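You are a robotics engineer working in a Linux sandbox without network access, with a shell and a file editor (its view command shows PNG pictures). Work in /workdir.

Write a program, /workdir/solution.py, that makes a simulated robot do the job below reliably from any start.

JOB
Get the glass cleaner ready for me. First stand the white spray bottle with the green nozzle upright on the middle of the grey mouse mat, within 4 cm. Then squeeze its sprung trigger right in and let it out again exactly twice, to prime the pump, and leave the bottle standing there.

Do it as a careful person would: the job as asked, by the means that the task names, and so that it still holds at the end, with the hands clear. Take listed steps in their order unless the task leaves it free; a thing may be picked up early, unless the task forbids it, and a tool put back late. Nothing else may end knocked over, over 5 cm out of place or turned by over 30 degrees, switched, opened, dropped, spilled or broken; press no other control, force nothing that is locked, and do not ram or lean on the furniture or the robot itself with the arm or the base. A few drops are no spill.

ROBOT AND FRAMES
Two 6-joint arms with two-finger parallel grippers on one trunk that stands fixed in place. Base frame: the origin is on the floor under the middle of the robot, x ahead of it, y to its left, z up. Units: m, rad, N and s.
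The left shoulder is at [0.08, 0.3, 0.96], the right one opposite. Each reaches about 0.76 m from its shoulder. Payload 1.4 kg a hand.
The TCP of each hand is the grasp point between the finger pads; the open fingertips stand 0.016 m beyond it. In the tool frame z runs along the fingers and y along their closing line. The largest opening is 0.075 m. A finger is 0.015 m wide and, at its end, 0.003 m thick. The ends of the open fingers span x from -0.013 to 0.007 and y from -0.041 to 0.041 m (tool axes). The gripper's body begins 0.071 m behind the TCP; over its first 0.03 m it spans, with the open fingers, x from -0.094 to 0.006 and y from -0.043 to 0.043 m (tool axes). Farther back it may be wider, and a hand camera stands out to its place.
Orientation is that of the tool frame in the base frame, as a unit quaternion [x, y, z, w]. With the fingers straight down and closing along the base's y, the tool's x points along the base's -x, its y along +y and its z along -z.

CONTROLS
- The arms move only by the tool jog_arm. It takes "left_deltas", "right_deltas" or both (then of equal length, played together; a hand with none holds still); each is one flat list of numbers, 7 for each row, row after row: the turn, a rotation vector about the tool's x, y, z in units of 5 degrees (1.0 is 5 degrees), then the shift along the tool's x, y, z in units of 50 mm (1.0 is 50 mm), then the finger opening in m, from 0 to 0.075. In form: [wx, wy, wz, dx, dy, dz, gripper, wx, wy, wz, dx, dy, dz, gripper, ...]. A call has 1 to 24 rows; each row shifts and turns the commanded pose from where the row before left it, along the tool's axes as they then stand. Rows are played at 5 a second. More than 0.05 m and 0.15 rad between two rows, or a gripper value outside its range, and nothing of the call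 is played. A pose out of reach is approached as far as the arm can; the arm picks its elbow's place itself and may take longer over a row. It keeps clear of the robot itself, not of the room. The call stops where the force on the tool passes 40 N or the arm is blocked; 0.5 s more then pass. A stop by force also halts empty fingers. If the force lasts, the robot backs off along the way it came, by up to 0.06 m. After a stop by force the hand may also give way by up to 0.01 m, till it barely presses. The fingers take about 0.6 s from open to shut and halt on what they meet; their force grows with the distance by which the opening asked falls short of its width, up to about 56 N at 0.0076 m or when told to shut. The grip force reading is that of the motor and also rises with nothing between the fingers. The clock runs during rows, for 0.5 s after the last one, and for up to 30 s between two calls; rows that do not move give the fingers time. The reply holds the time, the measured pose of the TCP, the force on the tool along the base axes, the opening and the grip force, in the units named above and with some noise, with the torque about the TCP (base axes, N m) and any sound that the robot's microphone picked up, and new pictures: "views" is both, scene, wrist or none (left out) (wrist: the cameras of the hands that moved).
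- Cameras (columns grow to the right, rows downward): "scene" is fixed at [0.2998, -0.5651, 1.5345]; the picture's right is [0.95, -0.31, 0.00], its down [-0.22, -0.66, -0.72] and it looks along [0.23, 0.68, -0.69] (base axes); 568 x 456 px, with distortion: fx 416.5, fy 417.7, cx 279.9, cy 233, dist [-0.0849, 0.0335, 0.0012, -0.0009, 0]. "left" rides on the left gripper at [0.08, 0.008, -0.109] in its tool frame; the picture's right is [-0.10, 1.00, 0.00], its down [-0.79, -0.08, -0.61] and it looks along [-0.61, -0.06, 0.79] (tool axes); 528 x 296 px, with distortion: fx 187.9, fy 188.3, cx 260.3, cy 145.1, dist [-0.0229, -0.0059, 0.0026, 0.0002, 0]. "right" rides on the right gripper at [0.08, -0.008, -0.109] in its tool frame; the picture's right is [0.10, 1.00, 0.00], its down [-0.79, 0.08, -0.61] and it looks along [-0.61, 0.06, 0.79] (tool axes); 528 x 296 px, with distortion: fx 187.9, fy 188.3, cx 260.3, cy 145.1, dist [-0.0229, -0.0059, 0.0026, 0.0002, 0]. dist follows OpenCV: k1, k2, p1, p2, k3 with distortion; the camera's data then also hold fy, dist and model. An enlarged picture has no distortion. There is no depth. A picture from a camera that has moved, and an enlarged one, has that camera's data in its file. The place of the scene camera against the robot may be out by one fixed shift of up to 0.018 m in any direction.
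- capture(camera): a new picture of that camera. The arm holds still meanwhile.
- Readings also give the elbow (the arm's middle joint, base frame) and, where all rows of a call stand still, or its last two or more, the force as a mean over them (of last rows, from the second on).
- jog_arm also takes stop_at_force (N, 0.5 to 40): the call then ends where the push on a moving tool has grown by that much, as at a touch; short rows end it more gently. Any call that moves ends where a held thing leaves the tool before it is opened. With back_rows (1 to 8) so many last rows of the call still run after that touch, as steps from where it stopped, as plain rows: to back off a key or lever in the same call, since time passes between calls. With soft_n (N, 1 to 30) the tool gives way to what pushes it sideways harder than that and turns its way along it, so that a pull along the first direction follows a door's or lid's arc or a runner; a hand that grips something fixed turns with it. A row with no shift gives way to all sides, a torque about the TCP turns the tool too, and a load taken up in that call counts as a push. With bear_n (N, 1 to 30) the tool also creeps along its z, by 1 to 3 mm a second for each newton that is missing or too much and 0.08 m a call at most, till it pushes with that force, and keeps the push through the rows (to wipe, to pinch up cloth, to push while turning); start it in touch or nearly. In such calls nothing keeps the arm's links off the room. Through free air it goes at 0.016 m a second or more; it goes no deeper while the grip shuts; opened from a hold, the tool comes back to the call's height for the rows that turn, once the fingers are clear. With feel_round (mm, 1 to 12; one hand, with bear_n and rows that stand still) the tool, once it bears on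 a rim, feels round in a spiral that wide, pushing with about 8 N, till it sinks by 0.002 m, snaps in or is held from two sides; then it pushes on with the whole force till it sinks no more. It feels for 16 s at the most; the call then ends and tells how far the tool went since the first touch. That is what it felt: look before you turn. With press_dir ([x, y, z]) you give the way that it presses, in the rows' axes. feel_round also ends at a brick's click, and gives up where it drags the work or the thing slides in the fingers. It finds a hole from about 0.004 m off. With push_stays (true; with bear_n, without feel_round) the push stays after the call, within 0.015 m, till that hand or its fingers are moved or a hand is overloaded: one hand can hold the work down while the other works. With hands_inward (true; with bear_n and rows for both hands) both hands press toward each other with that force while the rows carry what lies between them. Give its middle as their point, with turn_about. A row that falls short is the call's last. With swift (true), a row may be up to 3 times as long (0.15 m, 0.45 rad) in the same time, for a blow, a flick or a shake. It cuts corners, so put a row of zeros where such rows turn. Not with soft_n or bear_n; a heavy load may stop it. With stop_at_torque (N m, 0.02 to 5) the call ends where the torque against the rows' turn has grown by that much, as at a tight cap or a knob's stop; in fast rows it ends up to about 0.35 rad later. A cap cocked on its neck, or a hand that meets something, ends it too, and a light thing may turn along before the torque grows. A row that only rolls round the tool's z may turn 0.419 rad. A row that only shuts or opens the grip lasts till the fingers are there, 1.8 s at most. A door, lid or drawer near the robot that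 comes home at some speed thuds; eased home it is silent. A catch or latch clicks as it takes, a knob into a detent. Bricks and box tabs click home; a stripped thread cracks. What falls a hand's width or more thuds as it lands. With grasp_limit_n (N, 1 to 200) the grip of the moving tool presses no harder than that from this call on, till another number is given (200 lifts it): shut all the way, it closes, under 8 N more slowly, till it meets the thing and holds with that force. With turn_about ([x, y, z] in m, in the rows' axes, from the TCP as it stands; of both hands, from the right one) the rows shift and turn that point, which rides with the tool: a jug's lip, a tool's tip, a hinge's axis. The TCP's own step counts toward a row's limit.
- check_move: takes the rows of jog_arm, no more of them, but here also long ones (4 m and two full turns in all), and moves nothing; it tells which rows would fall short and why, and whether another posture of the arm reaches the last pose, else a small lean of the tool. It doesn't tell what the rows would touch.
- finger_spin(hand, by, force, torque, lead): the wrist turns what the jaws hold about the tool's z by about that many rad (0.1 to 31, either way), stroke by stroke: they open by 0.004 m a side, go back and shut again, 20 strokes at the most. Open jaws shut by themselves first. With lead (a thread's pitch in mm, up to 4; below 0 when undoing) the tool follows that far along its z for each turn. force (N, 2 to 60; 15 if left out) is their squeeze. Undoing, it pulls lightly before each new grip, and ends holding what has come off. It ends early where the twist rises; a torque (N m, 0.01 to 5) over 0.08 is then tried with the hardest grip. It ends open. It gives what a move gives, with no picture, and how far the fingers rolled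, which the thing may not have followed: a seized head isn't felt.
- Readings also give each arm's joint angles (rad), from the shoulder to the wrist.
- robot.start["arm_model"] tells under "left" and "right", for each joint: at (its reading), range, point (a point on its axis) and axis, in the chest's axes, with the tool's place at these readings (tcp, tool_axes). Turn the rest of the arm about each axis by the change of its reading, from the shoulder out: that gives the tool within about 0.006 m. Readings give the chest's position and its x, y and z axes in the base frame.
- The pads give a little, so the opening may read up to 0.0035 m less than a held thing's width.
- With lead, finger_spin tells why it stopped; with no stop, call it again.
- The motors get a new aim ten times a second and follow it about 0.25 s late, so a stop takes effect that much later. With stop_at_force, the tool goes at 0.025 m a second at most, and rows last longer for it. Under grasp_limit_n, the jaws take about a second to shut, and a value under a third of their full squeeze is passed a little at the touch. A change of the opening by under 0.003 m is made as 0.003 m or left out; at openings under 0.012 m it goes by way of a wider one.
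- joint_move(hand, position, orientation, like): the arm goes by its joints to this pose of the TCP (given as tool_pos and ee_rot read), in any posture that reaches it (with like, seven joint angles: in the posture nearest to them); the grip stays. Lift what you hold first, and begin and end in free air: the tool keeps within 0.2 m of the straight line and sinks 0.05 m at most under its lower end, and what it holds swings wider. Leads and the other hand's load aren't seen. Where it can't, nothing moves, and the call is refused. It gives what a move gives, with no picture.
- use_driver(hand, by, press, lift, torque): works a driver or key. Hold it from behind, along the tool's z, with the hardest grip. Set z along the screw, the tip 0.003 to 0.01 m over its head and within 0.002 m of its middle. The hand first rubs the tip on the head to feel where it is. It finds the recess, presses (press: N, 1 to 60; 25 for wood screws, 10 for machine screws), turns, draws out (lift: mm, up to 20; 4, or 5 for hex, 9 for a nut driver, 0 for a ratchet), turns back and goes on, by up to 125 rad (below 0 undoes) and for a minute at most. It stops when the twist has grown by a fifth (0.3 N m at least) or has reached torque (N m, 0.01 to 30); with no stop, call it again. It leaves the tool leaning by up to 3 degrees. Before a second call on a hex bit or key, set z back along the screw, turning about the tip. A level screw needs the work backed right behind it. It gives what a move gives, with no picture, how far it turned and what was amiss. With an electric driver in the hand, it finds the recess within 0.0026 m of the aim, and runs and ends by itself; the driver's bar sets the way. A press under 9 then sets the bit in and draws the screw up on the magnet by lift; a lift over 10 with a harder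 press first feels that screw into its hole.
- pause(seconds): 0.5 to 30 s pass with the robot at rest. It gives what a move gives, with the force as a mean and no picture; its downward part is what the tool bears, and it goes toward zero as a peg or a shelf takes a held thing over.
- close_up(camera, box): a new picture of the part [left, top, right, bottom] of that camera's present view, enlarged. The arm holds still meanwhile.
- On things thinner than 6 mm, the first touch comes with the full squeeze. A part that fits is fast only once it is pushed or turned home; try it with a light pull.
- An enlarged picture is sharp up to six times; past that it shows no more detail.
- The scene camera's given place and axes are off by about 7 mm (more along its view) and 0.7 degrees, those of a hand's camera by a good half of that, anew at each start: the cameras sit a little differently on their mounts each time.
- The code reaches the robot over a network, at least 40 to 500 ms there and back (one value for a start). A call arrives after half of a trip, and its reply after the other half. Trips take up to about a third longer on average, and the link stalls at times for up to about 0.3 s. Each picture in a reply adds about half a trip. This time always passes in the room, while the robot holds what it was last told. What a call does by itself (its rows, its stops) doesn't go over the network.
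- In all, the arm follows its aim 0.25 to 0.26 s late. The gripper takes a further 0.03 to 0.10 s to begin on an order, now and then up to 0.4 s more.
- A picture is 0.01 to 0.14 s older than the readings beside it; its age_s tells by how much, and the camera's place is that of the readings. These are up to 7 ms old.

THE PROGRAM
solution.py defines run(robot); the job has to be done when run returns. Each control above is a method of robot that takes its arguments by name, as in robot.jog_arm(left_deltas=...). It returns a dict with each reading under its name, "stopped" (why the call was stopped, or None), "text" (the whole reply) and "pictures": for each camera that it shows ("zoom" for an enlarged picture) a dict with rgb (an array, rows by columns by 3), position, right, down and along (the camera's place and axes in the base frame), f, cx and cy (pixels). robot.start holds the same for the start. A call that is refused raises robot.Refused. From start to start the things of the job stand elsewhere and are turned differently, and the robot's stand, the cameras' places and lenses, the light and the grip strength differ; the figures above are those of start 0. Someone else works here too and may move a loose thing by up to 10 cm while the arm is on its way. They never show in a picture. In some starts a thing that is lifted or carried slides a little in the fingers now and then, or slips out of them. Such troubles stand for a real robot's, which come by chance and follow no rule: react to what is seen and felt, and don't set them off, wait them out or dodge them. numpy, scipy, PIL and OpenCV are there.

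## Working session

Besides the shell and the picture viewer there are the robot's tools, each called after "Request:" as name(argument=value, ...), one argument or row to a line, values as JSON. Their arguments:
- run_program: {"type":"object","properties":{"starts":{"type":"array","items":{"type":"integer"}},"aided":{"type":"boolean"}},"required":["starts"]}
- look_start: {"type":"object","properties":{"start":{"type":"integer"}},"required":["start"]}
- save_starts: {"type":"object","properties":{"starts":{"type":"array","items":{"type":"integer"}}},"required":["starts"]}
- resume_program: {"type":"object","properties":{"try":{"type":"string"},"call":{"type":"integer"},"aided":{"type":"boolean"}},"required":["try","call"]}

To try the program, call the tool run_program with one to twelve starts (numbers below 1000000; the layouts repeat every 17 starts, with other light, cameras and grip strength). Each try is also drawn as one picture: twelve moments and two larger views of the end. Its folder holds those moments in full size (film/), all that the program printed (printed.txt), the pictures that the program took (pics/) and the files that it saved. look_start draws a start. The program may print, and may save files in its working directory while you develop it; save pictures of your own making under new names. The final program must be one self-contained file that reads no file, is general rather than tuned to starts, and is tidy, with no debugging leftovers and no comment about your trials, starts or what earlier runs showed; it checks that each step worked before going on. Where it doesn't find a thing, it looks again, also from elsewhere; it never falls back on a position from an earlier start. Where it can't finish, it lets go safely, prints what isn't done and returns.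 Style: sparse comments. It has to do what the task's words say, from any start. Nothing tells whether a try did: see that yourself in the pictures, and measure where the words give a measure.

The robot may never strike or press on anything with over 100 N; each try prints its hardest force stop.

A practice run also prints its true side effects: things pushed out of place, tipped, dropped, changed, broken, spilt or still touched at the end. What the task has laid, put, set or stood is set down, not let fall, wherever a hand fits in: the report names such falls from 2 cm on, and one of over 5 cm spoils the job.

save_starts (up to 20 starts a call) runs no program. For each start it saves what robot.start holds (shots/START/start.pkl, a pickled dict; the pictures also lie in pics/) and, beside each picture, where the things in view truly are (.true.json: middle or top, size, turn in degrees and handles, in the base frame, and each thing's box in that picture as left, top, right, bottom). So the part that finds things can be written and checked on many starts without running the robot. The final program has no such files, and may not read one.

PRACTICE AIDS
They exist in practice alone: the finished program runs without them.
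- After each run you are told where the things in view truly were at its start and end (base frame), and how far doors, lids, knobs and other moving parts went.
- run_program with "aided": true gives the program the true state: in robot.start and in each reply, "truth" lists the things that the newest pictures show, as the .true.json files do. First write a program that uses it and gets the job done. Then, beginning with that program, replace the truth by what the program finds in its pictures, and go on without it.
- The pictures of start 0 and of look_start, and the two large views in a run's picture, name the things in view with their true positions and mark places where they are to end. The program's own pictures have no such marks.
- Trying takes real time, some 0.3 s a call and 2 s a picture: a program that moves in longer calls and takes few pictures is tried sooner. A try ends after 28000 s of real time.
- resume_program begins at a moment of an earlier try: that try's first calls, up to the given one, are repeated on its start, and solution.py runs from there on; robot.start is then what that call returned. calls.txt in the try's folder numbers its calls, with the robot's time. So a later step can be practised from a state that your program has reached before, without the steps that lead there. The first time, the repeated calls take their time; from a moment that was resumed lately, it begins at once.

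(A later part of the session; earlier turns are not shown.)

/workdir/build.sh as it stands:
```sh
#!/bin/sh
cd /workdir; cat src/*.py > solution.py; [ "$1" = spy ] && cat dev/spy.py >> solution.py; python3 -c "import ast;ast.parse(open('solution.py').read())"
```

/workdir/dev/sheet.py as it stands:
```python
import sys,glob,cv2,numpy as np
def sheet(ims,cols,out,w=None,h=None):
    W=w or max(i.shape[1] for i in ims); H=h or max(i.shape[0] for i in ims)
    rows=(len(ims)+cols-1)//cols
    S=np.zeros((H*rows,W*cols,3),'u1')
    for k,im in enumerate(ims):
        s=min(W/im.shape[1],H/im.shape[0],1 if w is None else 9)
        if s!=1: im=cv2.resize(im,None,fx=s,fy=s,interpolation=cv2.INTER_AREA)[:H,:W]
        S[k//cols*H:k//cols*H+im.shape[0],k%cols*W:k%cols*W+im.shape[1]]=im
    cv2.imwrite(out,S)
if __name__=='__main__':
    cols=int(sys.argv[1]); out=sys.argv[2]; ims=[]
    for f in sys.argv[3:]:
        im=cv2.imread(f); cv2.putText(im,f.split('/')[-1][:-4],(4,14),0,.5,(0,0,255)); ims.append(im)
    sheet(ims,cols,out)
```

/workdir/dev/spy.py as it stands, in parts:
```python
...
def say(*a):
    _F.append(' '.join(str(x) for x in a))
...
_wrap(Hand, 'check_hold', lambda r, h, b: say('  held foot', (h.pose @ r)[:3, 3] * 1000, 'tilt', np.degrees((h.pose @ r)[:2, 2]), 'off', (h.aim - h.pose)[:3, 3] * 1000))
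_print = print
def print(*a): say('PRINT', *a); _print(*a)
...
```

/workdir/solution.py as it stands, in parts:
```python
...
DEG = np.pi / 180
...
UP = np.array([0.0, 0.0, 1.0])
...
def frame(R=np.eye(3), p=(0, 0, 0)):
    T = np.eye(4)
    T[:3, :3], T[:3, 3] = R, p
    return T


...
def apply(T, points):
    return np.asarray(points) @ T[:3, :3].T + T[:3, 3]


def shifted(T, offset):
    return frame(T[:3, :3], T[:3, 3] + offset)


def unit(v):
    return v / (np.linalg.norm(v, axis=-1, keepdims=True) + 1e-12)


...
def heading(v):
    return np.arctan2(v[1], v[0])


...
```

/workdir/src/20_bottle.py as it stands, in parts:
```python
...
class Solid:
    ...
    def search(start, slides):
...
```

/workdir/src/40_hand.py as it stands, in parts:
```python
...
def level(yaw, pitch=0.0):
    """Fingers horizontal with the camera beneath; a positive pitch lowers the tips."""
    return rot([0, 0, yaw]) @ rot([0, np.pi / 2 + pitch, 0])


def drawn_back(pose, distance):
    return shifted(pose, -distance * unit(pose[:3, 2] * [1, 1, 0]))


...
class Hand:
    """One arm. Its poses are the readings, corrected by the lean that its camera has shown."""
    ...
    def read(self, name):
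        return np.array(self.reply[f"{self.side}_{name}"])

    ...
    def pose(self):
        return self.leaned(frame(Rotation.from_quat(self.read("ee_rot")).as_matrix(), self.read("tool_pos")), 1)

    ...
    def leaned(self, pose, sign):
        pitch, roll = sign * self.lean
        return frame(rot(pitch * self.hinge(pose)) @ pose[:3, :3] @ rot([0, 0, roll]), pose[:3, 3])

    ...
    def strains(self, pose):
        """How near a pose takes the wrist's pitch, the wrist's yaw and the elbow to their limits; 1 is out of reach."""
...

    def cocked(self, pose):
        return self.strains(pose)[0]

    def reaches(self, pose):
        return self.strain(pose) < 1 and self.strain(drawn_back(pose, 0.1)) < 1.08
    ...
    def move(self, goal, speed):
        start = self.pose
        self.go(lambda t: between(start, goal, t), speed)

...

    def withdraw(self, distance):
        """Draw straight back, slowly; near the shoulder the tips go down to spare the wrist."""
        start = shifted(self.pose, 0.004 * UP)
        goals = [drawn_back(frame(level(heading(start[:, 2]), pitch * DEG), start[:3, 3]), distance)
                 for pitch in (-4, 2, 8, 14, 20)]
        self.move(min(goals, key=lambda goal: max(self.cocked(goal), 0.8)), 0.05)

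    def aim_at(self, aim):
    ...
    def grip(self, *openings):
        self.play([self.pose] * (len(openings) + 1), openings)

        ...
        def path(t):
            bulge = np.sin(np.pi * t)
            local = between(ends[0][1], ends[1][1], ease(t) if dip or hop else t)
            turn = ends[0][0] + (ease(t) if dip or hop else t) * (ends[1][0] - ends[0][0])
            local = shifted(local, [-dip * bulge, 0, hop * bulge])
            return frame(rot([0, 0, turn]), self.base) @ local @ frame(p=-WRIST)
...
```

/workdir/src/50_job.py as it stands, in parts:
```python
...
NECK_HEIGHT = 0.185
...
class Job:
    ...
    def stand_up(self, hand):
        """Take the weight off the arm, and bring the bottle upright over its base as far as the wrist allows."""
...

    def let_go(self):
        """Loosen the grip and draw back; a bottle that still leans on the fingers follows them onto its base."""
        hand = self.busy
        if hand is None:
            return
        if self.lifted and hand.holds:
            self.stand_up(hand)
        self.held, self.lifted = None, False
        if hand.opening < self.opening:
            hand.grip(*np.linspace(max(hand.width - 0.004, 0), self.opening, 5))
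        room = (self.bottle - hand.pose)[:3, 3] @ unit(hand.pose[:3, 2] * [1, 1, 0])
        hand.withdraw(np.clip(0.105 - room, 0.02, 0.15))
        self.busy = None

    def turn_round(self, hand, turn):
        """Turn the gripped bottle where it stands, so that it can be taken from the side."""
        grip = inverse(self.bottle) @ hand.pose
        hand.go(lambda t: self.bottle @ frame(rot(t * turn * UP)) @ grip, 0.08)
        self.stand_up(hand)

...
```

View /tmp/r5100.png

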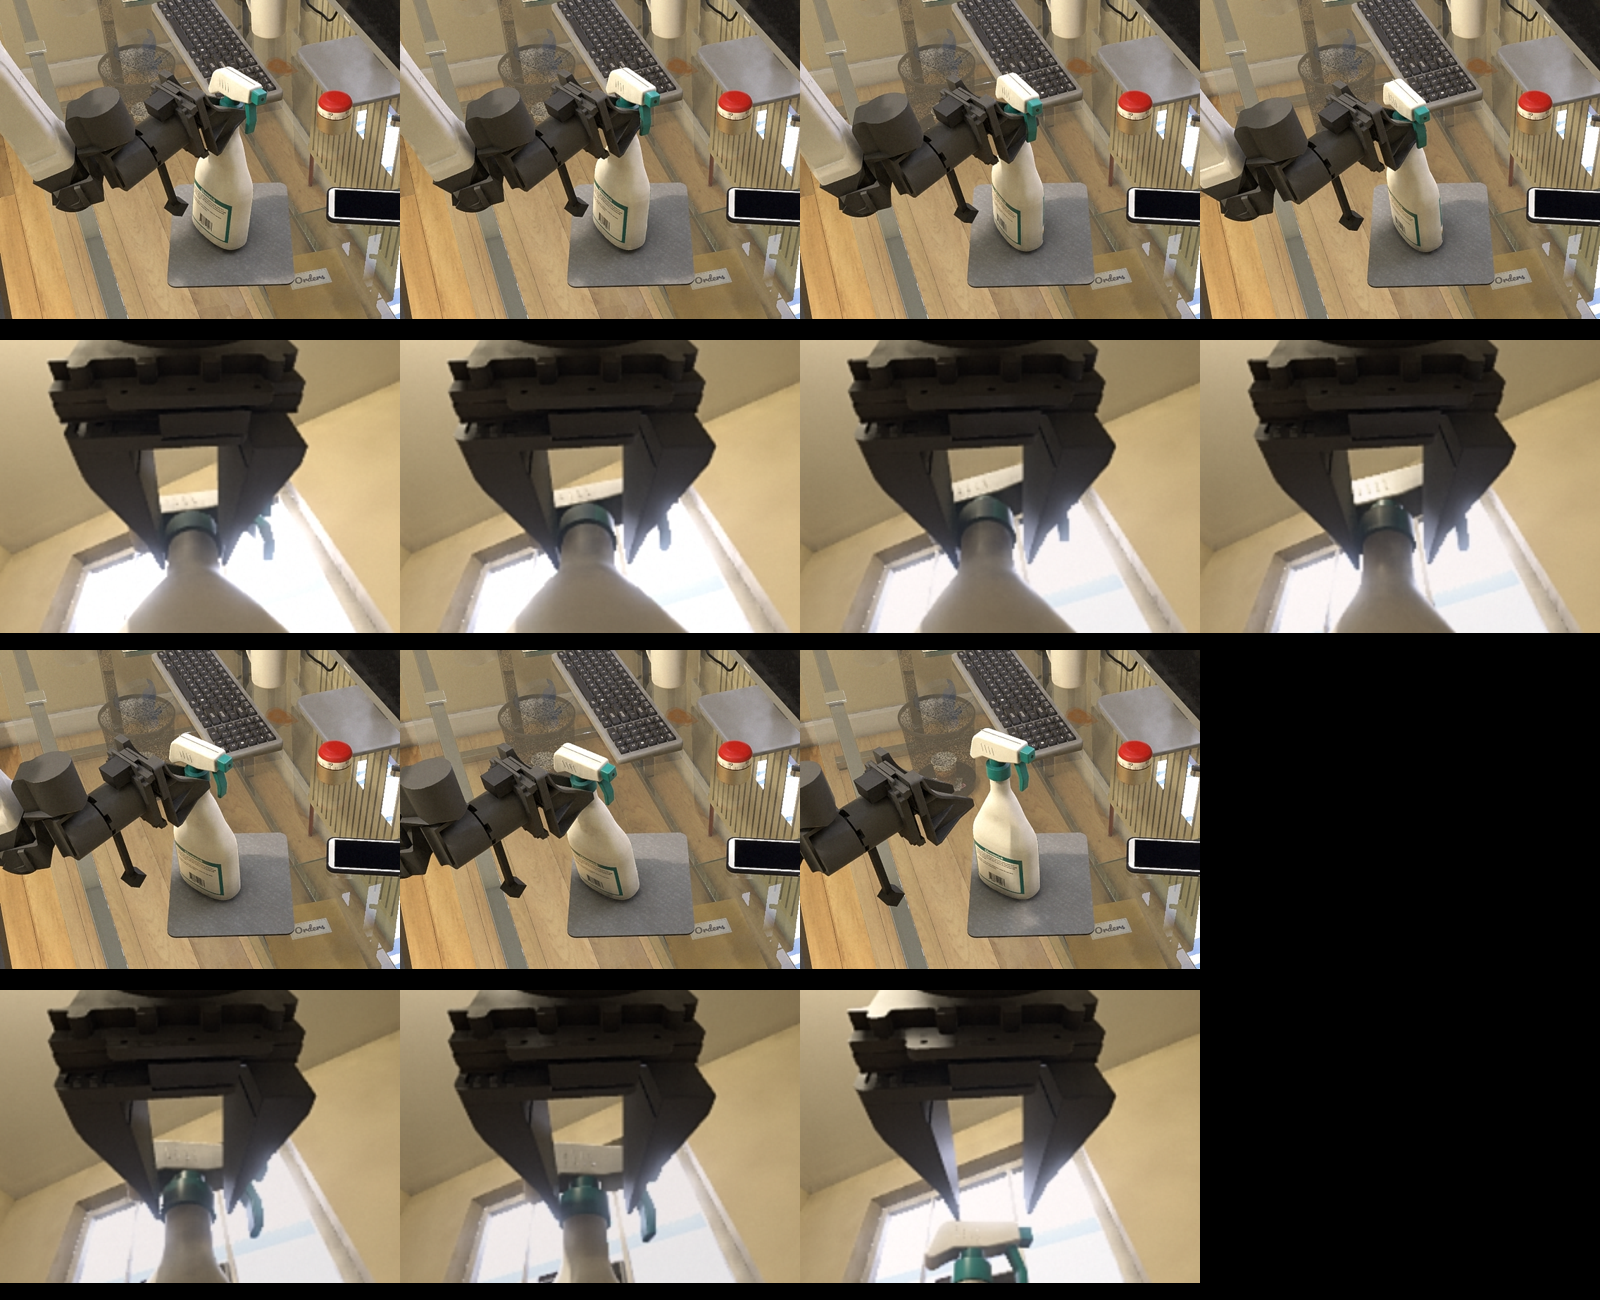

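```bash
cd /workdir/dev; grep "locate" ../runs/045_start5100/spy.txt | head -6 | cut -c60-; cat > t_cock.py <<'EOF'
from lib import *
s=pickle.load(open('/workdir/shots/0/start.pkl','rb')); print(s['arm_model']['left']['range'])
class R: start=s
H={k:Hand(R,k) for k in ('left','right')}
D=[]
for f in sorted(glob.glob('/workdir/runs/04[35]*/log.pkl')):
    for e in pickle.load(open(f,'rb')):
        if e['name']=='jog_arm':
            k='left' if 'left_deltas' in e['kw'] else 'right'; h=H[k]; h.reply=e['r']
            D.append((h.cocked(h.pose),e['r'][k+'_joint angles'][4]))
D=np.array(D); D=D[D[:,0]>0.3]; err=-(0.7+0.55*D[:,0])-D[:,1]; print(len(D),err.mean(),err.std(),err.min(),err.max()); print(D[np.argsort(-D[:,0])[:8]])
EOF
python3 t_cock.py
```

```text
aw 65.5 pitch -3.0 roll 1.2 lean [1.9 0. ]
aw 64.0 pitch -3.7 roll 0.3 lean [ 2.8 -0.3]
aw 64.0 pitch -2.3 roll 0.9 lean [ 4.6 -0.6]
aw 65.4 pitch -3.9 roll -0.9 lean [ 4.8 -1.3]
aw 65.9 pitch -3.8 roll -0.3 lean [ 4.9 -1.7]
aw 90.9 pitch -3.4 roll -3.9 lean [ 0.8 -2.8]
[[-2.58309, 3.01942], [-1.53589, 2.05949], [0.0, 0.0], [0.03491, 3.05433], [-1.53589, 1.53589], [0.03491, 3.10669], [-2.05949, 2.05949]]
72 0.2375330962881504 0.0018571186640259807 0.23300421762073553 0.24179179637244652
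[[ 1.068 -1.522]
 [ 1.044 -1.511]
 [ 1.044 -1.511]
 [ 1.042 -1.511]
 [ 1.009 -1.492]
 [ 0.976 -1.473]
 [ 0.951 -1.463]
 [ 0.946 -1.459]]
```

```bash
cd /workdir; python3 - <<'EOF'
p='src/40_hand.py'; s=open(p).read()
s=s.replace('''    def cocked(self, pose):
        return self.strains(pose)[0]
''','''    def cocked(self, pose):
        """How near an aim takes the wrist's pitch to its very stop, which lies at 1."""
        return self.strains(self.leaned(pose, -1))[0] / 1.075
''')
s=s.replace('''    def withdraw(self, distance):
        """Draw straight back, slowly; near the shoulder the tips go down to spare the wrist."""
        start = shifted(self.pose, 0.004 * UP)
        goals = [drawn_back(frame(level(heading(start[:, 2]), pitch * DEG), start[:3, 3]), distance)
                 for pitch in (-4, 2, 8, 14, 20)]
        self.move(min(goals, key=lambda goal: max(self.cocked(goal), 0.8)), 0.05)
''','''    def glide(self, point):
        """Go slowly to a point, keeping the heading; near the shoulder the tips go down to spare the wrist."""
        goals = [frame(level(heading(self.pose[:, 2]), pitch * DEG), point) for pitch in (-4, 2, 8, 14, 20)]
        self.move(min(goals, key=lambda goal: max(self.cocked(goal), 0.8)), 0.05)
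''')
open(p,'w').write(s)
p='src/50_job.py'; s=open(p).read()
old=s[s.index('    def let_go'):s.index('    def turn_round')]
new='''    def let_go(self):
        """Loosen the grip, come down from under the head if that rests on the fingers, and draw back."""
        hand = self.busy
        if hand is None:
            return
        if self.lifted and hand.holds:
            self.stand_up(hand)
        carried, self.held, self.lifted = hand.holds, None, False
        if hand.opening < self.opening:
            hand.grip(*np.linspace(max(hand.width - 0.004, 0), self.opening, 5))
        neck = apply(self.bottle, NECK_HEIGHT * UP)
        for _ in range(3):
            if carried and hand.pose[2, 3] > neck[2] + 0.008:
                hand.glide(neck - 0.006 * unit(hand.pose[:3, 2] * [1, 1, 0]))
        room = (self.bottle - hand.pose)[:3, 3] @ unit(hand.pose[:3, 2] * [1, 1, 0])
        hand.glide(drawn_back(hand.pose, np.clip(0.105 - room, 0.02, 0.15))[:3, 3] + 0.004 * UP)
        self.busy = None

'''
s=s.replace(old,new)
open(p,'w').write(s)
p='dev/spy.py'; s=open(p).read()
s=s.replace("_print = print","""_hop = Hand.hop
def _hop2(h, goal, lift):
    seen = []; c = Hand.cocked
    Hand.cocked = lambda s, p: (seen.append(c(s, p)), seen[-1])[1]
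    try: _hop(h, goal, lift)
    finally: Hand.cocked = c; say('  hop cocked %.2f' % max(seen[:24]))
Hand.hop = _hop2
_glide = Hand.glide
def _glide2(h, p):
    _glide(h, p); say('  glide to', p * 1000, 'pitch %.0f' % -np.degrees(h.pose[2, 2]))
    if SEE: h.robot.capture(camera='scene')
Hand.glide = _glide2
SEE = True
_print = print""")
open(p,'w').write(s)
EOF
./build.sh spy; grep -n "withdraw" solution.py
```

```text
(no output)
```

Request:
run_program(
  starts=[5100,75,34,3402],
  aided=true,
)

```text
start 5100: the program ran to its end; ended at 279 s after 118 calls; force stops 0; side effects: none; picture: runs/047_start5100/film.png
truly, at the start (base frame, m): spray bottle middle [0.736, 0.059, 0.935], turned 117.0 degrees; mouse mat middle [0.511, 0.288, 0.802], turned -109.0 degrees; spray bottle trigger middle [0.753, 0.026, 1.025], turned to -0.0 degrees (shut 0.0, open 20.0); yellow order book cover middle [0.651, 0.251, 0.63], turned to -0.0 degrees (shut 0.0, open 185.0); mobile phone middle [0.75, 0.258, 0.805], turned -115.0 degrees; yellow order book middle [0.647, 0.25, 0.625], turned -6.0 degrees; dial middle [0.78, 0.49, 0.848], turned to 0.0 degrees (shut 0.0, open 355.0); timer middle [0.78, 0.49, 0.817], turned -100.0 degrees
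truly, at the end (base frame, m): spray bottle middle [0.502, 0.28, 0.938], turned 118.0 degrees; mouse mat middle [0.511, 0.288, 0.802], turned -109.0 degrees; spray bottle trigger middle [0.519, 0.248, 1.029], turned to -0.0 degrees (shut 0.0, open 20.0)
truly, parts that move: spray bottle trigger turns from 0 (shut) to 20 (open) degrees: -0 at the start, -0 to 20 on the way, -0 at the end; yellow order book cover turns from 0 (shut) to 185 (open) degrees: -0 at the start, -0 to -0 on the way, -0 at the end; dial turns from 0 (shut) to 355 (open) degrees: 0 at the start, 0 to 0 on the way, 0 at the end; tablet cover turns from 0 (shut) to 180 (open) degrees: -0 at the start, -0 to -0 on the way, -0 at the end; red hardback notebook cover turns from 0 (shut) to 185 (open) degrees: -0 at the start, -0 to -0 on the way, -0 at the end; lilac notebook cover turns from 0 (shut) to 180 (open) degrees: 0 at the start, 0 to 0 on the way, 0 at the end; white notebook cover turns from 0 (shut) to 180 (open) degrees: 0 at the start, 0 to 0 on the way, 0 at the end; maroon notebook cover turns from 0 (shut) to 180 (open) degrees: 0 at the start, 0 to 0 on the way, 0 at the end
Done: the bottle stands on the middle of the mat and its pump is primed.

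start 75: the program ran to its end; ended at 113 s after 50 calls; force stops 0; side effects: none; picture: runs/047_start75/film.png
truly, at the start (base frame, m): spray bottle middle [0.711, -0.118, 0.935], turned 155.0 degrees; mouse mat middle [0.496, 0.113, 0.802], turned 144.0 degrees; spray bottle trigger middle [0.745, -0.133, 1.025], turned to -0.0 degrees (shut 0.0, open 20.0); dial middle [0.78, 0.34, 0.848], turned to 0.0 degrees (shut 0.0, open 355.0); timer middle [0.78, 0.34, 0.817], turned -100.0 degrees; mobile phone middle [0.75, 0.108, 0.805], turned -115.0 degrees; yellow order book cover middle [0.651, 0.101, 0.63], turned to -0.0 degrees (shut 0.0, open 185.0); yellow order book middle [0.647, 0.1, 0.625], turned -6.0 degrees
truly, at the end (base frame, m): spray bottle middle [0.492, 0.104, 0.938], turned 132.0 degrees; mouse mat middle [0.496, 0.113, 0.802], turned 144.0 degrees; spray bottle trigger middle [0.516, 0.077, 1.029], turned to -0.0 degrees (shut 0.0, open 20.0); keyboard middle [0.65, 0.665, 0.813], turned -88.0 degrees
truly, parts that move: spray bottle trigger turns from 0 (shut) to 20 (open) degrees: -0 at the start, -0 to 20 on the way, -0 at the end; dial turns from 0 (shut) to 355 (open) degrees: 0 at the start, 0 to 0 on the way, 0 at the end; yellow order book cover turns from 0 (shut) to 185 (open) degrees: -0 at the start, -0 to -0 on the way, -0 at the end; red hardback notebook cover turns from 0 (shut) to 185 (open) degrees: -0 at the start, -0 to -0 on the way, -0 at the end; maroon notebook cover turns from 0 (shut) to 180 (open) degrees: 0 at the start, 0 to 0 on the way, 0 at the end; lilac notebook cover turns from 0 (shut) to 180 (open) degrees: 0 at the start, 0 to 0 on the way, 0 at the end; white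 notebook cover turns from 0 (shut) to 180 (open) degrees: 0 at the start, 0 to 0 on the way, 0 at the end; tablet cover turns from 0 (shut) to 180 (open) degrees: -0 at the start, -0 to -0 on the way, -0 at the end
Done: the bottle stands on the middle of the mat and its pump is primed.

start 34: the program ran to its end; ended at 198 s after 82 calls; force stops 0; side effects: none; picture: runs/047_start34/film.png
truly, at the start (base frame, m): spray bottle middle [0.736, 0.059, 0.935], turned 117.0 degrees; mouse mat middle [0.511, 0.288, 0.802], turned -109.0 degrees; spray bottle trigger middle [0.753, 0.026, 1.025], turned to -0.0 degrees (shut 0.0, open 20.0); yellow order book cover middle [0.651, 0.251, 0.63], turned to -0.0 degrees (shut 0.0, open 185.0); mobile phone middle [0.75, 0.258, 0.805], turned -115.0 degrees; yellow order book middle [0.647, 0.25, 0.625], turned -6.0 degrees; dial middle [0.78, 0.49, 0.848], turned to 0.0 degrees (shut 0.0, open 355.0); timer middle [0.78, 0.49, 0.817], turned -100.0 degrees
truly, at the end (base frame, m): spray bottle middle [0.502, 0.302, 0.938], turned 111.0 degrees; mouse mat middle [0.511, 0.288, 0.802], turned -109.0 degrees; spray bottle trigger middle [0.516, 0.268, 1.029], turned to -0.0 degrees (shut 0.0, open 20.0)
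truly, parts that move: spray bottle trigger turns from 0 (shut) to 20 (open) degrees: -0 at the start, -0 to 20 on the way, -0 at the end; yellow order book cover turns from 0 (shut) to 185 (open) degrees: -0 at the start, -0 to -0 on the way, -0 at the end; dial turns from 0 (shut) to 355 (open) degrees: 0 at the start, 0 to 0 on the way, 0 at the end; tablet cover turns from 0 (shut) to 180 (open) degrees: -0 at the start, -0 to -0 on the way, -0 at the end; red hardback notebook cover turns from 0 (shut) to 185 (open) degrees: -0 at the start, -0 to -0 on the way, -0 at the end; lilac notebook cover turns from 0 (shut) to 180 (open) degrees: 0 at the start, 0 to 0 on the way, 0 at the end; white notebook cover turns from 0 (shut) to 180 (open) degrees: 0 at the start, 0 to 0 on the way, 0 at the end; maroon notebook cover turns from 0 (shut) to 180 (open) degrees: 0 at the start, 0 to 0 on the way, 0 at the end
Setback: the wrist cannot carry the bottle in this grip
Setback: the right camera does not see the bottle
Done: the bottle stands on the middle of the mat and its pump is primed.

start 3402: the program ran to its end; ended at 185 s after 73 calls; force stops 0; side effects: none; picture: runs/047_start3402/film.png
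truly, at the start (base frame, m): spray bottle middle [0.71, -0.129, 0.935], turned 180.0 degrees; mouse mat middle [0.521, 0.106, 0.802], turned -97.0 degrees; spray bottle trigger middle [0.746, -0.129, 1.025], turned to -0.0 degrees (shut 0.0, open 20.0); dial middle [0.78, 0.34, 0.848], turned to 0.0 degrees (shut 0.0, open 355.0); timer middle [0.78, 0.34, 0.817], turned -100.0 degrees; mobile phone middle [0.75, 0.108, 0.805], turned -115.0 degrees; yellow order book cover middle [0.651, 0.101, 0.63], turned to -0.0 degrees (shut 0.0, open 185.0); yellow order book middle [0.647, 0.1, 0.625], turned -6.0 degrees
truly, at the end (base frame, m): spray bottle middle [0.513, 0.102, 0.938], turned 120.0 degrees; mouse mat middle [0.521, 0.106, 0.802], turned -97.0 degrees; spray bottle trigger middle [0.531, 0.07, 1.029], turned to -0.0 degrees (shut 0.0, open 20.0); keyboard middle [0.65, 0.665, 0.813], turned -88.0 degrees
truly, parts that move: spray bottle trigger turns from 0 (shut) to 20 (open) degrees: -0 at the start, -0 to 20 on the way, -0 at the end; dial turns from 0 (shut) to 355 (open) degrees: 0 at the start, 0 to 0 on the way, 0 at the end; yellow order book cover turns from 0 (shut) to 185 (open) degrees: -0 at the start, -0 to -0 on the way, -0 at the end; red hardback notebook cover turns from 0 (shut) to 185 (open) degrees: -0 at the start, -0 to -0 on the way, -0 at the end; lilac notebook cover turns from 0 (shut) to 180 (open) degrees: 0 at the start, 0 to 0 on the way, 0 at the end; white notebook cover turns from 0 (shut) to 180 (open) degrees: 0 at the start, 0 to 0 on the way, 0 at the end; red diary cover turns from 0 (shut) to 185 (open) degrees: -0 at the start, -0 to -0 on the way, -0 at the end; pink exercise book cover turns from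 0 (shut) to 185 (open) degrees: -0 at the start, -0 to -0 on the way, -0 at the end
Done: the bottle stands on the middle of the mat and its pump is primed.
```

```bash
cd /workdir; cp dev/final_v4.py solution.py; cat > dev/rel.sh <<'EOF'
for f in "$@"; do echo "== $f"; awk '/^plan|PRINT|hop cocked|glide|near/{print; g=/glide/; next} /slid/{s=$0} /held foot/{print s, $0} /true/{t=$0; if(g){print; g=0}} /n24.*w[23][0-5]\./{print}' $f/spy.txt | sed 's/  */ /g; s/trig.*//' | cut -c1-175; done
EOF
sh dev/rel.sh runs/047_start5100 runs/047_start34 runs/047_start3402
```

```text
== runs/047_start5100
plan left grip 65 turn 20 from [732.1 46.7 803. ] -64
 near 0.85
plan left grip 66 turn 20 from [731. 61.2 827. ] -63
 slid 0.73 hand [ 2. -0.1 184.7] yaw 65.8 pitch -4.3 roll -0.2 held foot [725.9 60. 822.9] tilt [0.5 0.3] off [0. 0. 0.]
#20 t45 l n24 p [ 512.1 296.3 1031.9] F [0.7 0. 3.6] w32.4/0 f56 
 hop cocked 0.85
 slid 0.65 hand [ 6.7 0.2 207.4] yaw 99.8 pitch -17.8 roll -0.9 held foot [482.9 284.2 826.8] tilt [9.8 4. ] off [-2.6 -3.8 0.9]
 slid 0.65 hand [ 6.2 -0. 207.7] yaw 100.2 pitch -19.2 roll -0.9 held foot [479.8 282.7 825.9] tilt [9. 3.7] off [-4. -3.3 1.5]
 glide to [ 474.3 280.4 1010.9] pitch -4
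#27 true [494. 284. 938.] yaw -82.0 tilt 0 
 glide to [ 383.6 240.6 1016.1] pitch -4
#29 true [494. 284. 938.] yaw -82.0 tilt 0 
plan left grip 55 turn 50 from [496.5 280.9 803. ] -84
 near 0.80
plan left grip 55 turn 50 from [483.9 284.2 820. ] -82
 slid 0.80 hand [ 3.9 0.4 181.4] yaw 52.6 pitch -2.8 roll 1.0 held foot [486.4 281.3 821.2] tilt [-0.2 1. ] off [0. 0. 0.]
#45 t105 l n24 p [ 503.6 287.6 1030.6] F [-0.9 -0.3 4.1] w32.7/0 f56 
 hop cocked 0.76
 slid 0.71 hand [ 15.8 -0.1 203.8] yaw 70.9 pitch -19.2 roll -3.5 held foot [471.7 282.6 828.8] tilt [12.8 3.3] off [ 0.4 -8. -3.8]
 slid 0.72 hand [ 15.5 -0.1 203.3] yaw 71.0 pitch -20.4 roll -3.6 held foot [468.4 282.6 828. ] tilt [11.7 3.2] off [-1.6 -8.2 -1.9]
 glide to [ 463. 280. 1013.] pitch -5
#52 true [493. 295. 939.] yaw -79.0 tilt 2 
 glide to [ 373.2 238.3 1018.5] pitch -3
#54 true [490. 300. 938.] yaw -72.0 tilt 0 
plan right grip 100 turn 10 from [492.4 295.4 803. ] -72
 near 0.70
plan right grip 100 turn 10 from [481.4 304.2 819.4] -72
 slid 0.70 hand [ 1.5 -0.1 184.6] yaw 99.3 pitch -3.4 roll 0.5 held foot [482.8 305. 820.1] tilt [-0.3 0.1] off [0. 0. 0.]
#73 t175 r n24 p [ 504.3 292.8 1007.9] F [-1.3 -3. 0.7] w30.0/0 f55 
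 hop cocked -0.52
 slid 0.77 hand [ 3.5 -0.5 184.8] yaw 101.1 pitch -6.4 roll -0.5 held foot [495.5 288.7 823.3] tilt [3.5 2.1] off [-0.9 -2.5 41. ]
 slid 0.78 hand [ 3.9 -0.4 184.3] yaw 100.6 pitch -9.2 roll -0.3 held foot [491.1 288.9 822.2] tilt [2.2 0.7] off [-2.3 -2.3 1.6]
 slid 0.80 hand [ 3.8 -0.4 184.4] yaw 100.5 pitch -9.3 roll -0.3 held foot [491.1 288.4 821.1] tilt [ 0.2 -0.2] off [-3.1 -1.2 2.7]
 hop cocked -0.02
 slid 0.77 hand [ 5.8 -0.5 189. ] yaw 99.6 pitch -13.3 roll -0.4 held foot [495. 291.4 823.6] tilt [3.5 2.6] off [-2.8 -3.6 37.5]
 slid 0.77 hand [ 6.5 -0.4 187.9] yaw 99.7 pitch -15.5 roll -0.5 held foot [492.9 291.9 822.1] tilt [2. 0.5] off [-3.8 -1.8 2.5]
 slid 0.78 hand [ 6.4 -0.4 188.1] yaw 99.7 pitch -15.5 roll -0.5 held foot [492.2 292.3 821.6] tilt [ 0.2 -0.5] off [-3.7 -0.6 2.9]
 glide to [ 411.1 225.5 1011.3] pitch -3
#90 true [502. 283. 938.] yaw -59.0 tilt 0 
 near 0.77
 glide to [ 408. 223.7 1003.8] pitch -4
#114 true [502. 280. 938.] yaw -62.0 tilt 0 
PRINT Done: the bottle stands on the middle of the mat and its pump is primed.
== runs/047_start34
plan left grip 65 turn 20 from [734. 43.9 803. ] -63
 near 0.85
plan left grip 65 turn 20 from [740.5 62.2 828.5] -62
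 slid 0.65 hand [ 4.1 0.1 186.5] yaw 66.4 pitch -7.7 roll -0.7 held foot [726.2 63.9 825.4] tilt [ 2.9 -0.4] off [0. 0. 0.]
 hop cocked 0.99
 slid 0.73 hand [ 7.5 0. 188.3] yaw 67.7 pitch -10.5 roll 0.2 held foot [496.8 299.4 825.3] tilt [3. 1.] off [-0.1 -3.8 23.3]
 slid 0.74 hand [ 7.6 0.1 188. ] yaw 67.5 pitch -11.0 roll 0.1 held foot [496.4 299.3 825.2] tilt [2.8 1. ] off [-0.9 -3.7 18.9]
 hop cocked 1.24
PRINT Setback: the wrist cannot carry the bottle in this grip
 slid 0.74 hand [ 7.6 0.1 188. ] yaw 67.5 pitch -11.0 roll 0.1 held foot [496.4 299.3 825.2] tilt [2.8 1. ] off [-0.9 -3.7 18.9]
 slid 0.74 hand [ 7.4 0.1 188.2] yaw 67.5 pitch -11.1 roll 0.2 held foot [496. 298.9 824.9] tilt [2.9 1.1] off [-0.9 -3.6 19. ]
 glide to [ 490.5 296.5 1009.9] pitch -6
#32 true [508. 302. 938.] yaw -60.0 tilt 0 
 glide to [ 399.7 257. 1021.6] pitch -5
#34 true [508. 302. 938.] yaw -59.0 tilt 0 
 near 0.81
 near 0.54
 near 0.41
PRINT Setback: the right camera does not see the bottle
 glide to [ 418.1 255.1 1018.1] pitch -3
#59 true [504. 302. 938.] yaw -67.0 tilt 0 
 near 0.77
 glide to [ 401.1 248.4 1019.9] pitch -4
#79 true [502. 302. 938.] yaw -69.0 tilt 0 
PRINT Done: the bottle stands on the middle of the mat and its pump is primed.
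== runs/047_start3402
plan right grip 40 turn -30 from [ 712.5 -128.9 803. ] 1
 near 0.77
plan right grip 40 turn -30 from [ 724.8 -126.4 790.5] 0
 slid 0.72 hand [ 3.2 -0.1 180.9] yaw 35.8 pitch -6.7 roll -0.8 held foot [ 721.5 -128.7 792. ] tilt [1.8 0.6] off [0. 0. 0.]
 slid 0.58 hand [ 4.3 0. 179.7] yaw 36.0 pitch -6.4 roll -1.1 held foot [ 721.4 -116.2 792.3] tilt [ 1.4 -1.4] off [ 1.8 -7.7 0.9]
 slid 0.58 hand [ 4.5 0.1 179.4] yaw 35.8 pitch -6.5 roll -1.2 held foot [ 720.9 -113.9 792.2] tilt [ 0.6 -0.2] off [-1.2 -1.8 0.4]
 glide to [ 616. -118.1 975.9] pitch -3
#23 true [ 705. -116. 935.] yaw -35.0 tilt 0 
plan right grip 75 turn -20 from [ 708.9 -113.4 803. ] -34
 near 0.80
plan right grip 76 turn -20 from [ 721.2 -111.5 791.5] -35
 slid 0.73 hand [ 1.1 -0.4 181.8] yaw 75.6 pitch -5.2 roll -0.4 held foot [ 719.6 -113.1 790.8] tilt [0.3 0.4] off [0. 0. 0.]
 hop cocked 0.16
 slid 0.74 hand [ 1. -0.4 182.6] yaw 77.1 pitch -8.7 roll 0.1 held foot [531.3 105.3 798.2] tilt [3.1 2.1] off [-1.4 2. 28. ]
 slid 0.78 hand [ 1.1 -0.3 182.4] yaw 76.9 pitch -9.3 roll 0.1 held foot [531.3 105.8 797. ] tilt [1.1 0.5] off [-3.4 -2.1 1.4]
 glide to [432.3 70.6 983.3] pitch -4
#47 true [514. 103. 938.] yaw -57.0 tilt 0 
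 near 0.83
 glide to [450.7 33.1 991. ] pitch -4
#70 true [513. 102. 938.] yaw -60.0 tilt 0 
PRINT Done: the bottle stands on the middle of the mat and its pump is primed.
```

```bash
cd /workdir; awk '/^#34 /,/^#62 /' runs/047_start34/spy.txt | cut -c1-150; cd dev; cat > /tmp/v.py <<'EOF'
import sys; sys.path.insert(0,'/workdir/dev')
from lib import *
L=pickle.load(open('/workdir/runs/047_start34/log.pkl','rb'))
ims=[e['r']['pictures']['zoom']['rgb'][::-1,::-1,::-1] for e in L if e['name']=='close_up' and 42<e['n']<59]
ims=ims[-6:]; ims+= [ims[0]*0]*(6-len(ims))
cv2.imwrite('/tmp/o.png',np.vstack([np.hstack(ims[:3]),np.hstack(ims[3:])]))
EOF
python3 /tmp/v.py
```

```text
#34   true [508. 302. 938.] yaw -59.0 tilt 0 trig -0.0 mat [511. 288.]
#35 t86 l n24 p [ 313.2  537.2 1270.8] F [1.7 1.1 5.2] w38.9/39 f0   
#36 t90 l n13 p [ 275.9  611.2 1044.6] F [ 0.3 -0.5  2.2] w38.9/39 f0   
#37   true [508. 302. 938.] yaw -59.0 tilt 0 trig -0.0 mat [511. 288.]
  afar 0.91 [501. 294. 803.] -60
  mat 1.04 [508.6 277.  802.9] 71
#38   true [508. 302. 938.] yaw -59.0 tilt 0 trig -0.0 mat [511. 288.]
  fingers 0.93 [ 3.3 -2.2 -5.8]
#39 t98 r n24 p [ 552.6 -280.9 1018.2] F [-4.1 -1.6 -0.3] w75.1/75 f0   
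#40 t104 r n23 p [370.9 198.2 997.3] F [-1.4 -5.8  2.8] w75.1/75 f0   
#41   true [508. 302. 938.] yaw -59.0 tilt 0 trig -0.0 mat [511. 288.]
  near 0.81
  locate [501.  304.1 821.8] -61 hand [165.4 -27.8 175.5] yaw 90.4 pitch -5.5 roll -3.3 lean [-0.4 -3.1]
#42 t108 r n8 p [ 415.7  242.8 1020.8] F [-3.8 -6.1  0.3] w75.1/75 f0   
#43   true [508. 302. 938.] yaw -59.0 tilt 0 trig -0.0 mat [511. 288.]
  track 0.86 hand [103.6 -10.7 199.4] yaw 90.4 pitch -6.1 roll -1.8
  locate [500.9 302.8 820.7] -61 hand [103.7 -10.6 200.1] yaw 90.3 pitch -5.6 roll -1.2 lean [-0.5 -4.3]
#44 t112 r n11 p [ 467.3  267.9 1017.6] F [-4.7 -7.9  1. ] w75.1/75 f0   
#45   true [508. 302. 938.] yaw -59.0 tilt 0 trig -0.0 mat [511. 288.]
  track 0.78 hand [ 46.7 -16.8 198.1] yaw 89.7 pitch -4.1 roll -0.4
  locate [499.9 305.1 819.9] -61 hand [ 46.6 -16.8 197.7] yaw 89.7 pitch -4.5 roll -0.4 lean [ 0.2 -4.3]
#46 t115 r n8 p [ 506.   291.2 1016.2] F [ -8.1 -12.6   0.6] w75.1/75 f0   
#47   true [508. 302. 938.] yaw -59.0 tilt 0 trig -0.0 mat [511. 288.]
  track 0.72 hand [  1.1 -16.5 196.9] yaw 89.7 pitch -4.2 roll 0.3
  locate [498.8 306.1 819.2] -60 hand [  1.  -16.6 197. ] yaw 89.7 pitch -4.6 roll 0.1 lean [ 0.8 -4. ]
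#48   true [508. 302. 938.] yaw -59.0 tilt 0 trig -0.0 mat [511. 288.]
  afar 0.84 [500.8 294.4 803. ] -61
  mat 1.03 [508.6 277.1 802.9] 71
  way [  7.8 -17.4  -0. ]
#49 t119 r n3 p [ 505.6  291.7 1017.2] F [4.7 8.5 1.1] w64.1/64 f0   
#50 t122 r n8 p [ 502.5  297.4 1015.8] F [-3.3 -6.4  0.5] w52.2/40 f55   
#51 t124 r n8 p [505.1 292.8 998.6] F [ 4.3  6.2 -1.4] w74.9/75 f0   
#52   true [506. 301. 938.] yaw -61.0 tilt 0 trig -0.0 mat [511. 288.]
  track 0.72 hand [ -0.5 -14.9 177.4] yaw 91.5 pitch -2.3 roll -0.4
  locate [497.1 305.5 821.2] -62 hand [ -0.7 -15.  177.4] yaw 91.5 pitch -2.6 roll -0.5 lean [ 1.2 -3.7]
#53 t127 r n10 p [ 502.4  288.5 1031.3] F [-5.8 -9.2 -0.8] w74.9/75 f0   
#54   true [512. 306. 939.] yaw -64.0 tilt 3 trig -0.0 mat [511. 288.]
  track 0.73 hand [ 14.9 -18.2 210. ] yaw 92.1 pitch -9.1 roll 0.5
  locate [507.4 311.6 821.1] -65 hand [ 15.1 -18.2 210.2] yaw 92.0 pitch -7.7 roll 1.0 lean [-0.8 -4.5]
#55 t130 r n8 p [ 510.   299.6 1014.1] F [-5.8 -8.9  0.7] w74.9/75 f0   
#56   true [504. 302. 938.] yaw -67.0 tilt 0 trig -0.0 mat [511. 288.]
  track 0.45 hand [-14.  -15.3 192.1] yaw 93.3 pitch -6.0 roll -1.8
  near 0.54
#57   true [504. 302. 938.] yaw -67.0 tilt 0 trig -0.0 mat [511. 288.]
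  near 0.41
PRINT Setback: the right camera does not see the bottle
#58 t136 r n17 p [ 425.3  254.5 1007.9] F [ 5.   9.8 -2.4] w74.9/75 f0   
  glide to [ 418.1  255.1 1018.1] pitch -3
#59   true [504. 302. 938.] yaw -67.0 tilt 0 trig -0.0 mat [511. 288.]
#60 t142 r n24 p [ 566.3  -65.2 1014.4] F [ 3.2  2.7 -0.5] w74.9/75 f0   
#61 t148 r n24 p [ 294.2 -595.3 1035.4] F [ 2.3  0.9 -0.7] w74.9/75 f0   
#62 t151 r n13 p [ 273.1 -609.6 1032.6] F [-0.9  3.2 -0.2] w74.9/75 f0   
```

View /tmp/o.png

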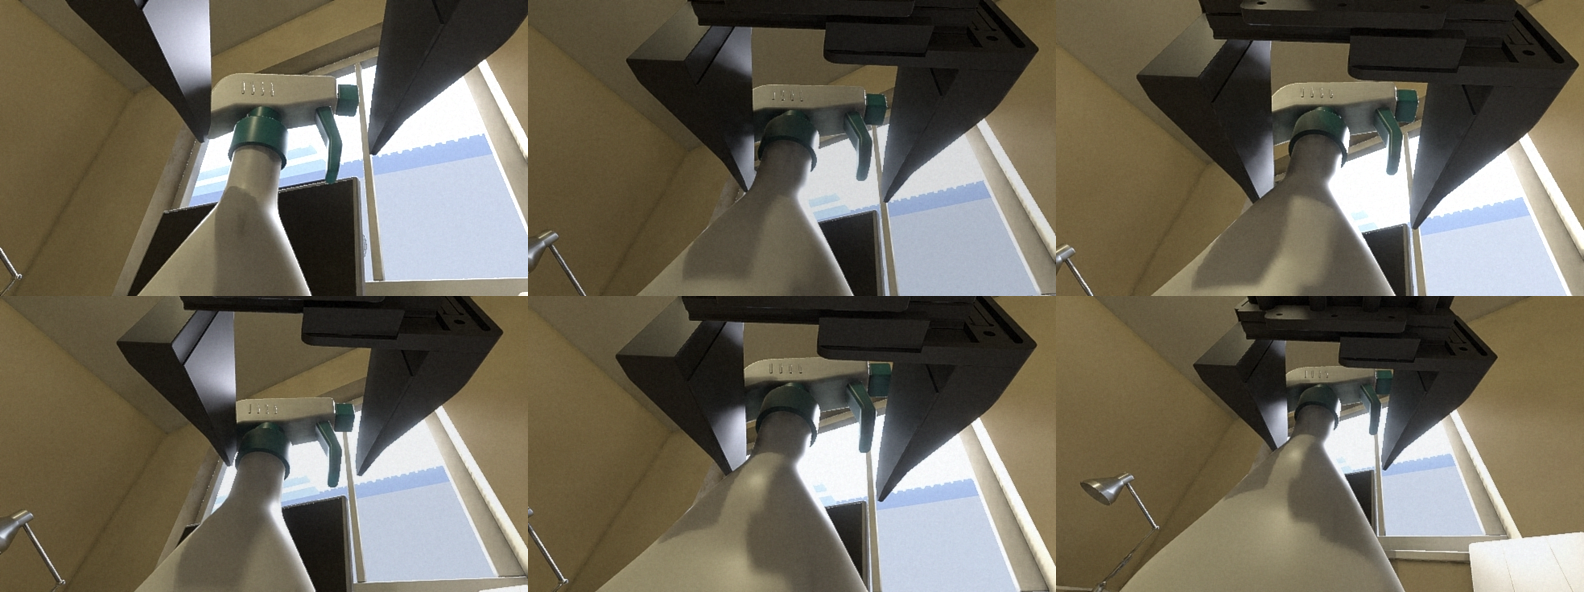

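```bash
cd /workdir; python3 - <<'EOF'
import glob,re
for f in sorted(glob.glob('runs/0[2-4]*/spy.txt')):
    L=open(f).read().split('\n')
    idx=[i for i,l in enumerate(L) if re.search(r'n8 .*w\d+\.\d/40 ',l)]
    if len(idx)<2: continue
    def loc(l):
        m=re.search(r'hand \[(.*?)\]',l); return '(%s)'%' '.join('%4.0f'%float(x) for x in m[1].split())
    pre=[loc(l) for l in L[:idx[0]] if 'locate' in l][-1]
    mid=[loc(l) for l in L[idx[0]:idx[1]] if 'locate' in l]
    post=[loc(l) for l in L[idx[1]:] if 'locate' in l][:1]
    print(f[5:-8].ljust(14),pre,'|',' '.join(mid)[:90],'|',*post,[re.search(r'w(\S+)/',L[i])[1] for i in idx])
EOF
```

```text
023_start0     (   2  -16  196) | (   0  -15  194) | (  -1  -14  193) ['52.2', '52.0']
023_start13    (   3  -14  196) | (   0  -13  193) | (  -0  -13  193) ['51.9', '51.9']
023_start14    (   3   14  196) | (  -0   14  194) | (  -2   12  192) ['51.9', '51.7']
023_start2     (   2  -16  196) | (  -1  -14  194) | (  -2  -14  193) ['51.8', '51.8']
023_start34    (   1  -16  197) | (  -3  -14  192) | (  -4  -12  183) ['51.8', '51.1']
023_start48    (   1   13  196) | (  -3   10  192) (   4   17  198) | (   1   14  196) ['52.1', '52.1']
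024_start69    (   2  -16  196) | (  -1  -14  193) | (  -1  -12  192) ['51.9', '51.7']
024_start71    (   3   14  197) | (  -1   13  193) | (  -2   14  192) ['51.9', '51.7']
024_start72    (   2  -18  196) | (  -2  -16  192) | (  -2  -14  192) ['51.9', '51.3']
024_start73    (   4  -14  197) | (   1  -15  194) | (  -1  -13  193) ['52.2', '51.8']
024_start74    (   3   12  196) | (  -3   11  191) | (  -4    9  190) ['52.2', '51.1']
025_start0     (   2  -15  195) | (  -0  -14  191) | (  -0  -13  191) ['51.7', '51.5']
025_start34    (   2  -15  195) | (  -1  -15  194) | (  -3  -15  192) ['51.8', '51.8']
025_start75    (   2  -14  195) | (  -0  -14  192) | (  -2  -13  190) ['51.7', '51.5']
026_start76    (   3   14  196) | (  -0   14  193) | (  -2   11  191) ['52.3', '51.7']
026_start77    (   2  -14  195) | (   0  -14  193) | (  -3  -14  191) ['52.2', '51.9']
026_start78    (   2   15  195) | (  -2   12  192) | (  -4   11  191) ['52.2', '51.4']
026_start79    (   4  -16  197) | (   1  -15  195) | (  -1  -14  193) ['51.8', '51.7']
026_start80    (   3  -16  198) | (  -1  -15  194) | (  -2  -14  193) ['52.0', '51.5']
026_start82    (   2   14  197) | (  -1   12  195) | (  -4   12  193) ['52.2', '51.5']
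026_start83    (   3   14  196) | (   1    9  192) (   6   17  200) | (   1   16  196) ['51.8', '52.5']
026_start84    (   3  -15  196) | (  -0  -14  193) | (  -1  -15  192) ['52.2', '51.7']
028_start11    (   2  -16  196) | (  -0  -15  194) | (  -1  -14  192) ['52.0', '51.5']
028_start21    (   2  -18  196) | (  -1  -15  194) | (  -2  -15  192) ['51.9', '51.6']
028_start6     (   4   13  198) | (   0   13  196) | (  -1   14  194) ['52.2', '52.2']
029_start1     (   2  -16  196) | (  -2  -15  193) | (  -4  -13  191) ['52.1', '51.5']
029_start10    (   1   16  195) | (  -2   14  192) | (  -3   13  191) ['52.1', '51.6']
029_start12    (   2  -15  196) | (   0  -15  194) | (  -0  -14  194) ['52.2', '51.9']
029_start3     (   2  -15  195) | (   0  -14  194) | (  -1  -13  193) ['51.8', '51.8']
029_start4     (   2  -17  196) | (   0  -15  195) | (  -2  -14  193) ['52.1', '51.9']
029_start8     (   3   13  196) | (   0   10  194) | (  -0   11  192) ['52.1', '51.7']
033_start2     (   3   16  196) | (  -2   13  191) | (  -3   13  190) ['51.8', '51.5']
033_start5     (   3  -14  197) | (   2  -12  195) | (   0  -13  193) ['52.5', '52.2']
033_start7     (   3  -17  196) | (  -0  -13  193) | (  -1  -13  192) ['52.1', '51.5']
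033_start9     (   2  -14  196) | (  -0  -14  193) | (  -1  -13  192) ['52.2', '51.7']
037_start115   (   4  -16  196) | (   2  -15  194) | (   0  -12  192) ['52.1', '51.7']
037_start14    (   3   17  197) | (   0   14  194) | (  -2   14  193) ['51.9', '51.7']
037_start19    (   3  -16  196) | (   0  -14  194) | (  -1  -14  193) ['52.2', '51.8']
037_start2009  (   2   14  196) | (  -0   14  194) | (  -1   14  195) ['52.2', '51.5']
037_start31    (   2   16  194) | (  -1   14  192) | (  -2   13  190) ['51.8', '51.5']
038_start115   (   4  -14  196) | (   1  -12  193) | (   0  -15  193) ['52.0', '51.7']
038_start14    (   2   16  196) | (  -1   13  193) | (  -2   13  192) ['52.2', '51.5']
038_start19    (   3  -13  196) | (   1  -14  194) | (  -1  -13  192) ['51.8', '51.7']
038_start20    (   1   15  194) | (  -3   12  192) | (  -4   13  191) ['52.0', '51.3']
043_start2009  (   2   14  196) | (  -0   12  193) | (  -2   12  192) ['52.2', '51.5']
043_start27    (   1   16  196) | (  -1   14  193) | (  -3   14  191) ['52.1', '51.8']
043_start3400  (   1  -17  195) | (  -1  -15  192) | (  -2  -15  192) ['51.8', '51.8']
043_start39    (   2  -14  195) | (   0  -14  193) | (  -2  -14  191) ['51.9', '51.6']
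043_start503   (   3   13  197) | (  -0   10  193) (   3   13  198) | (   2   15  196) ['52.1', '52.2']
043_start75    (   2  -15  195) | (   0  -14  193) | (  -2   -9  191) ['52.0', '51.5']
045_start5100  (   2  -16  196) | (  -1  -14  187) (   8  -16  202) (   0  -14  196) | (  -3  -13  193) ['51.8', '52.0']
047_start34    (   1  -17  197) | (  -1  -15  177) (  15  -18  210) ( 131  -27  178) ( 102  -13  195) (  47  -15  195) (   3 | (  -1  -14  194) ['52.2', '52.0']
047_start3402  (   2  -14  195) | (  -0  -14  193) | (  -1  -14  192) ['51.8', '51.5']
047_start5100  (   1  -16  196) | (  -2  -15  190) | (  -2  -12  179) ['51.8', '48.7']
047_start75    (   2  -16  196) | (   1  -14  195) | (  -1  -12  193) ['52.0', '51.7']
```

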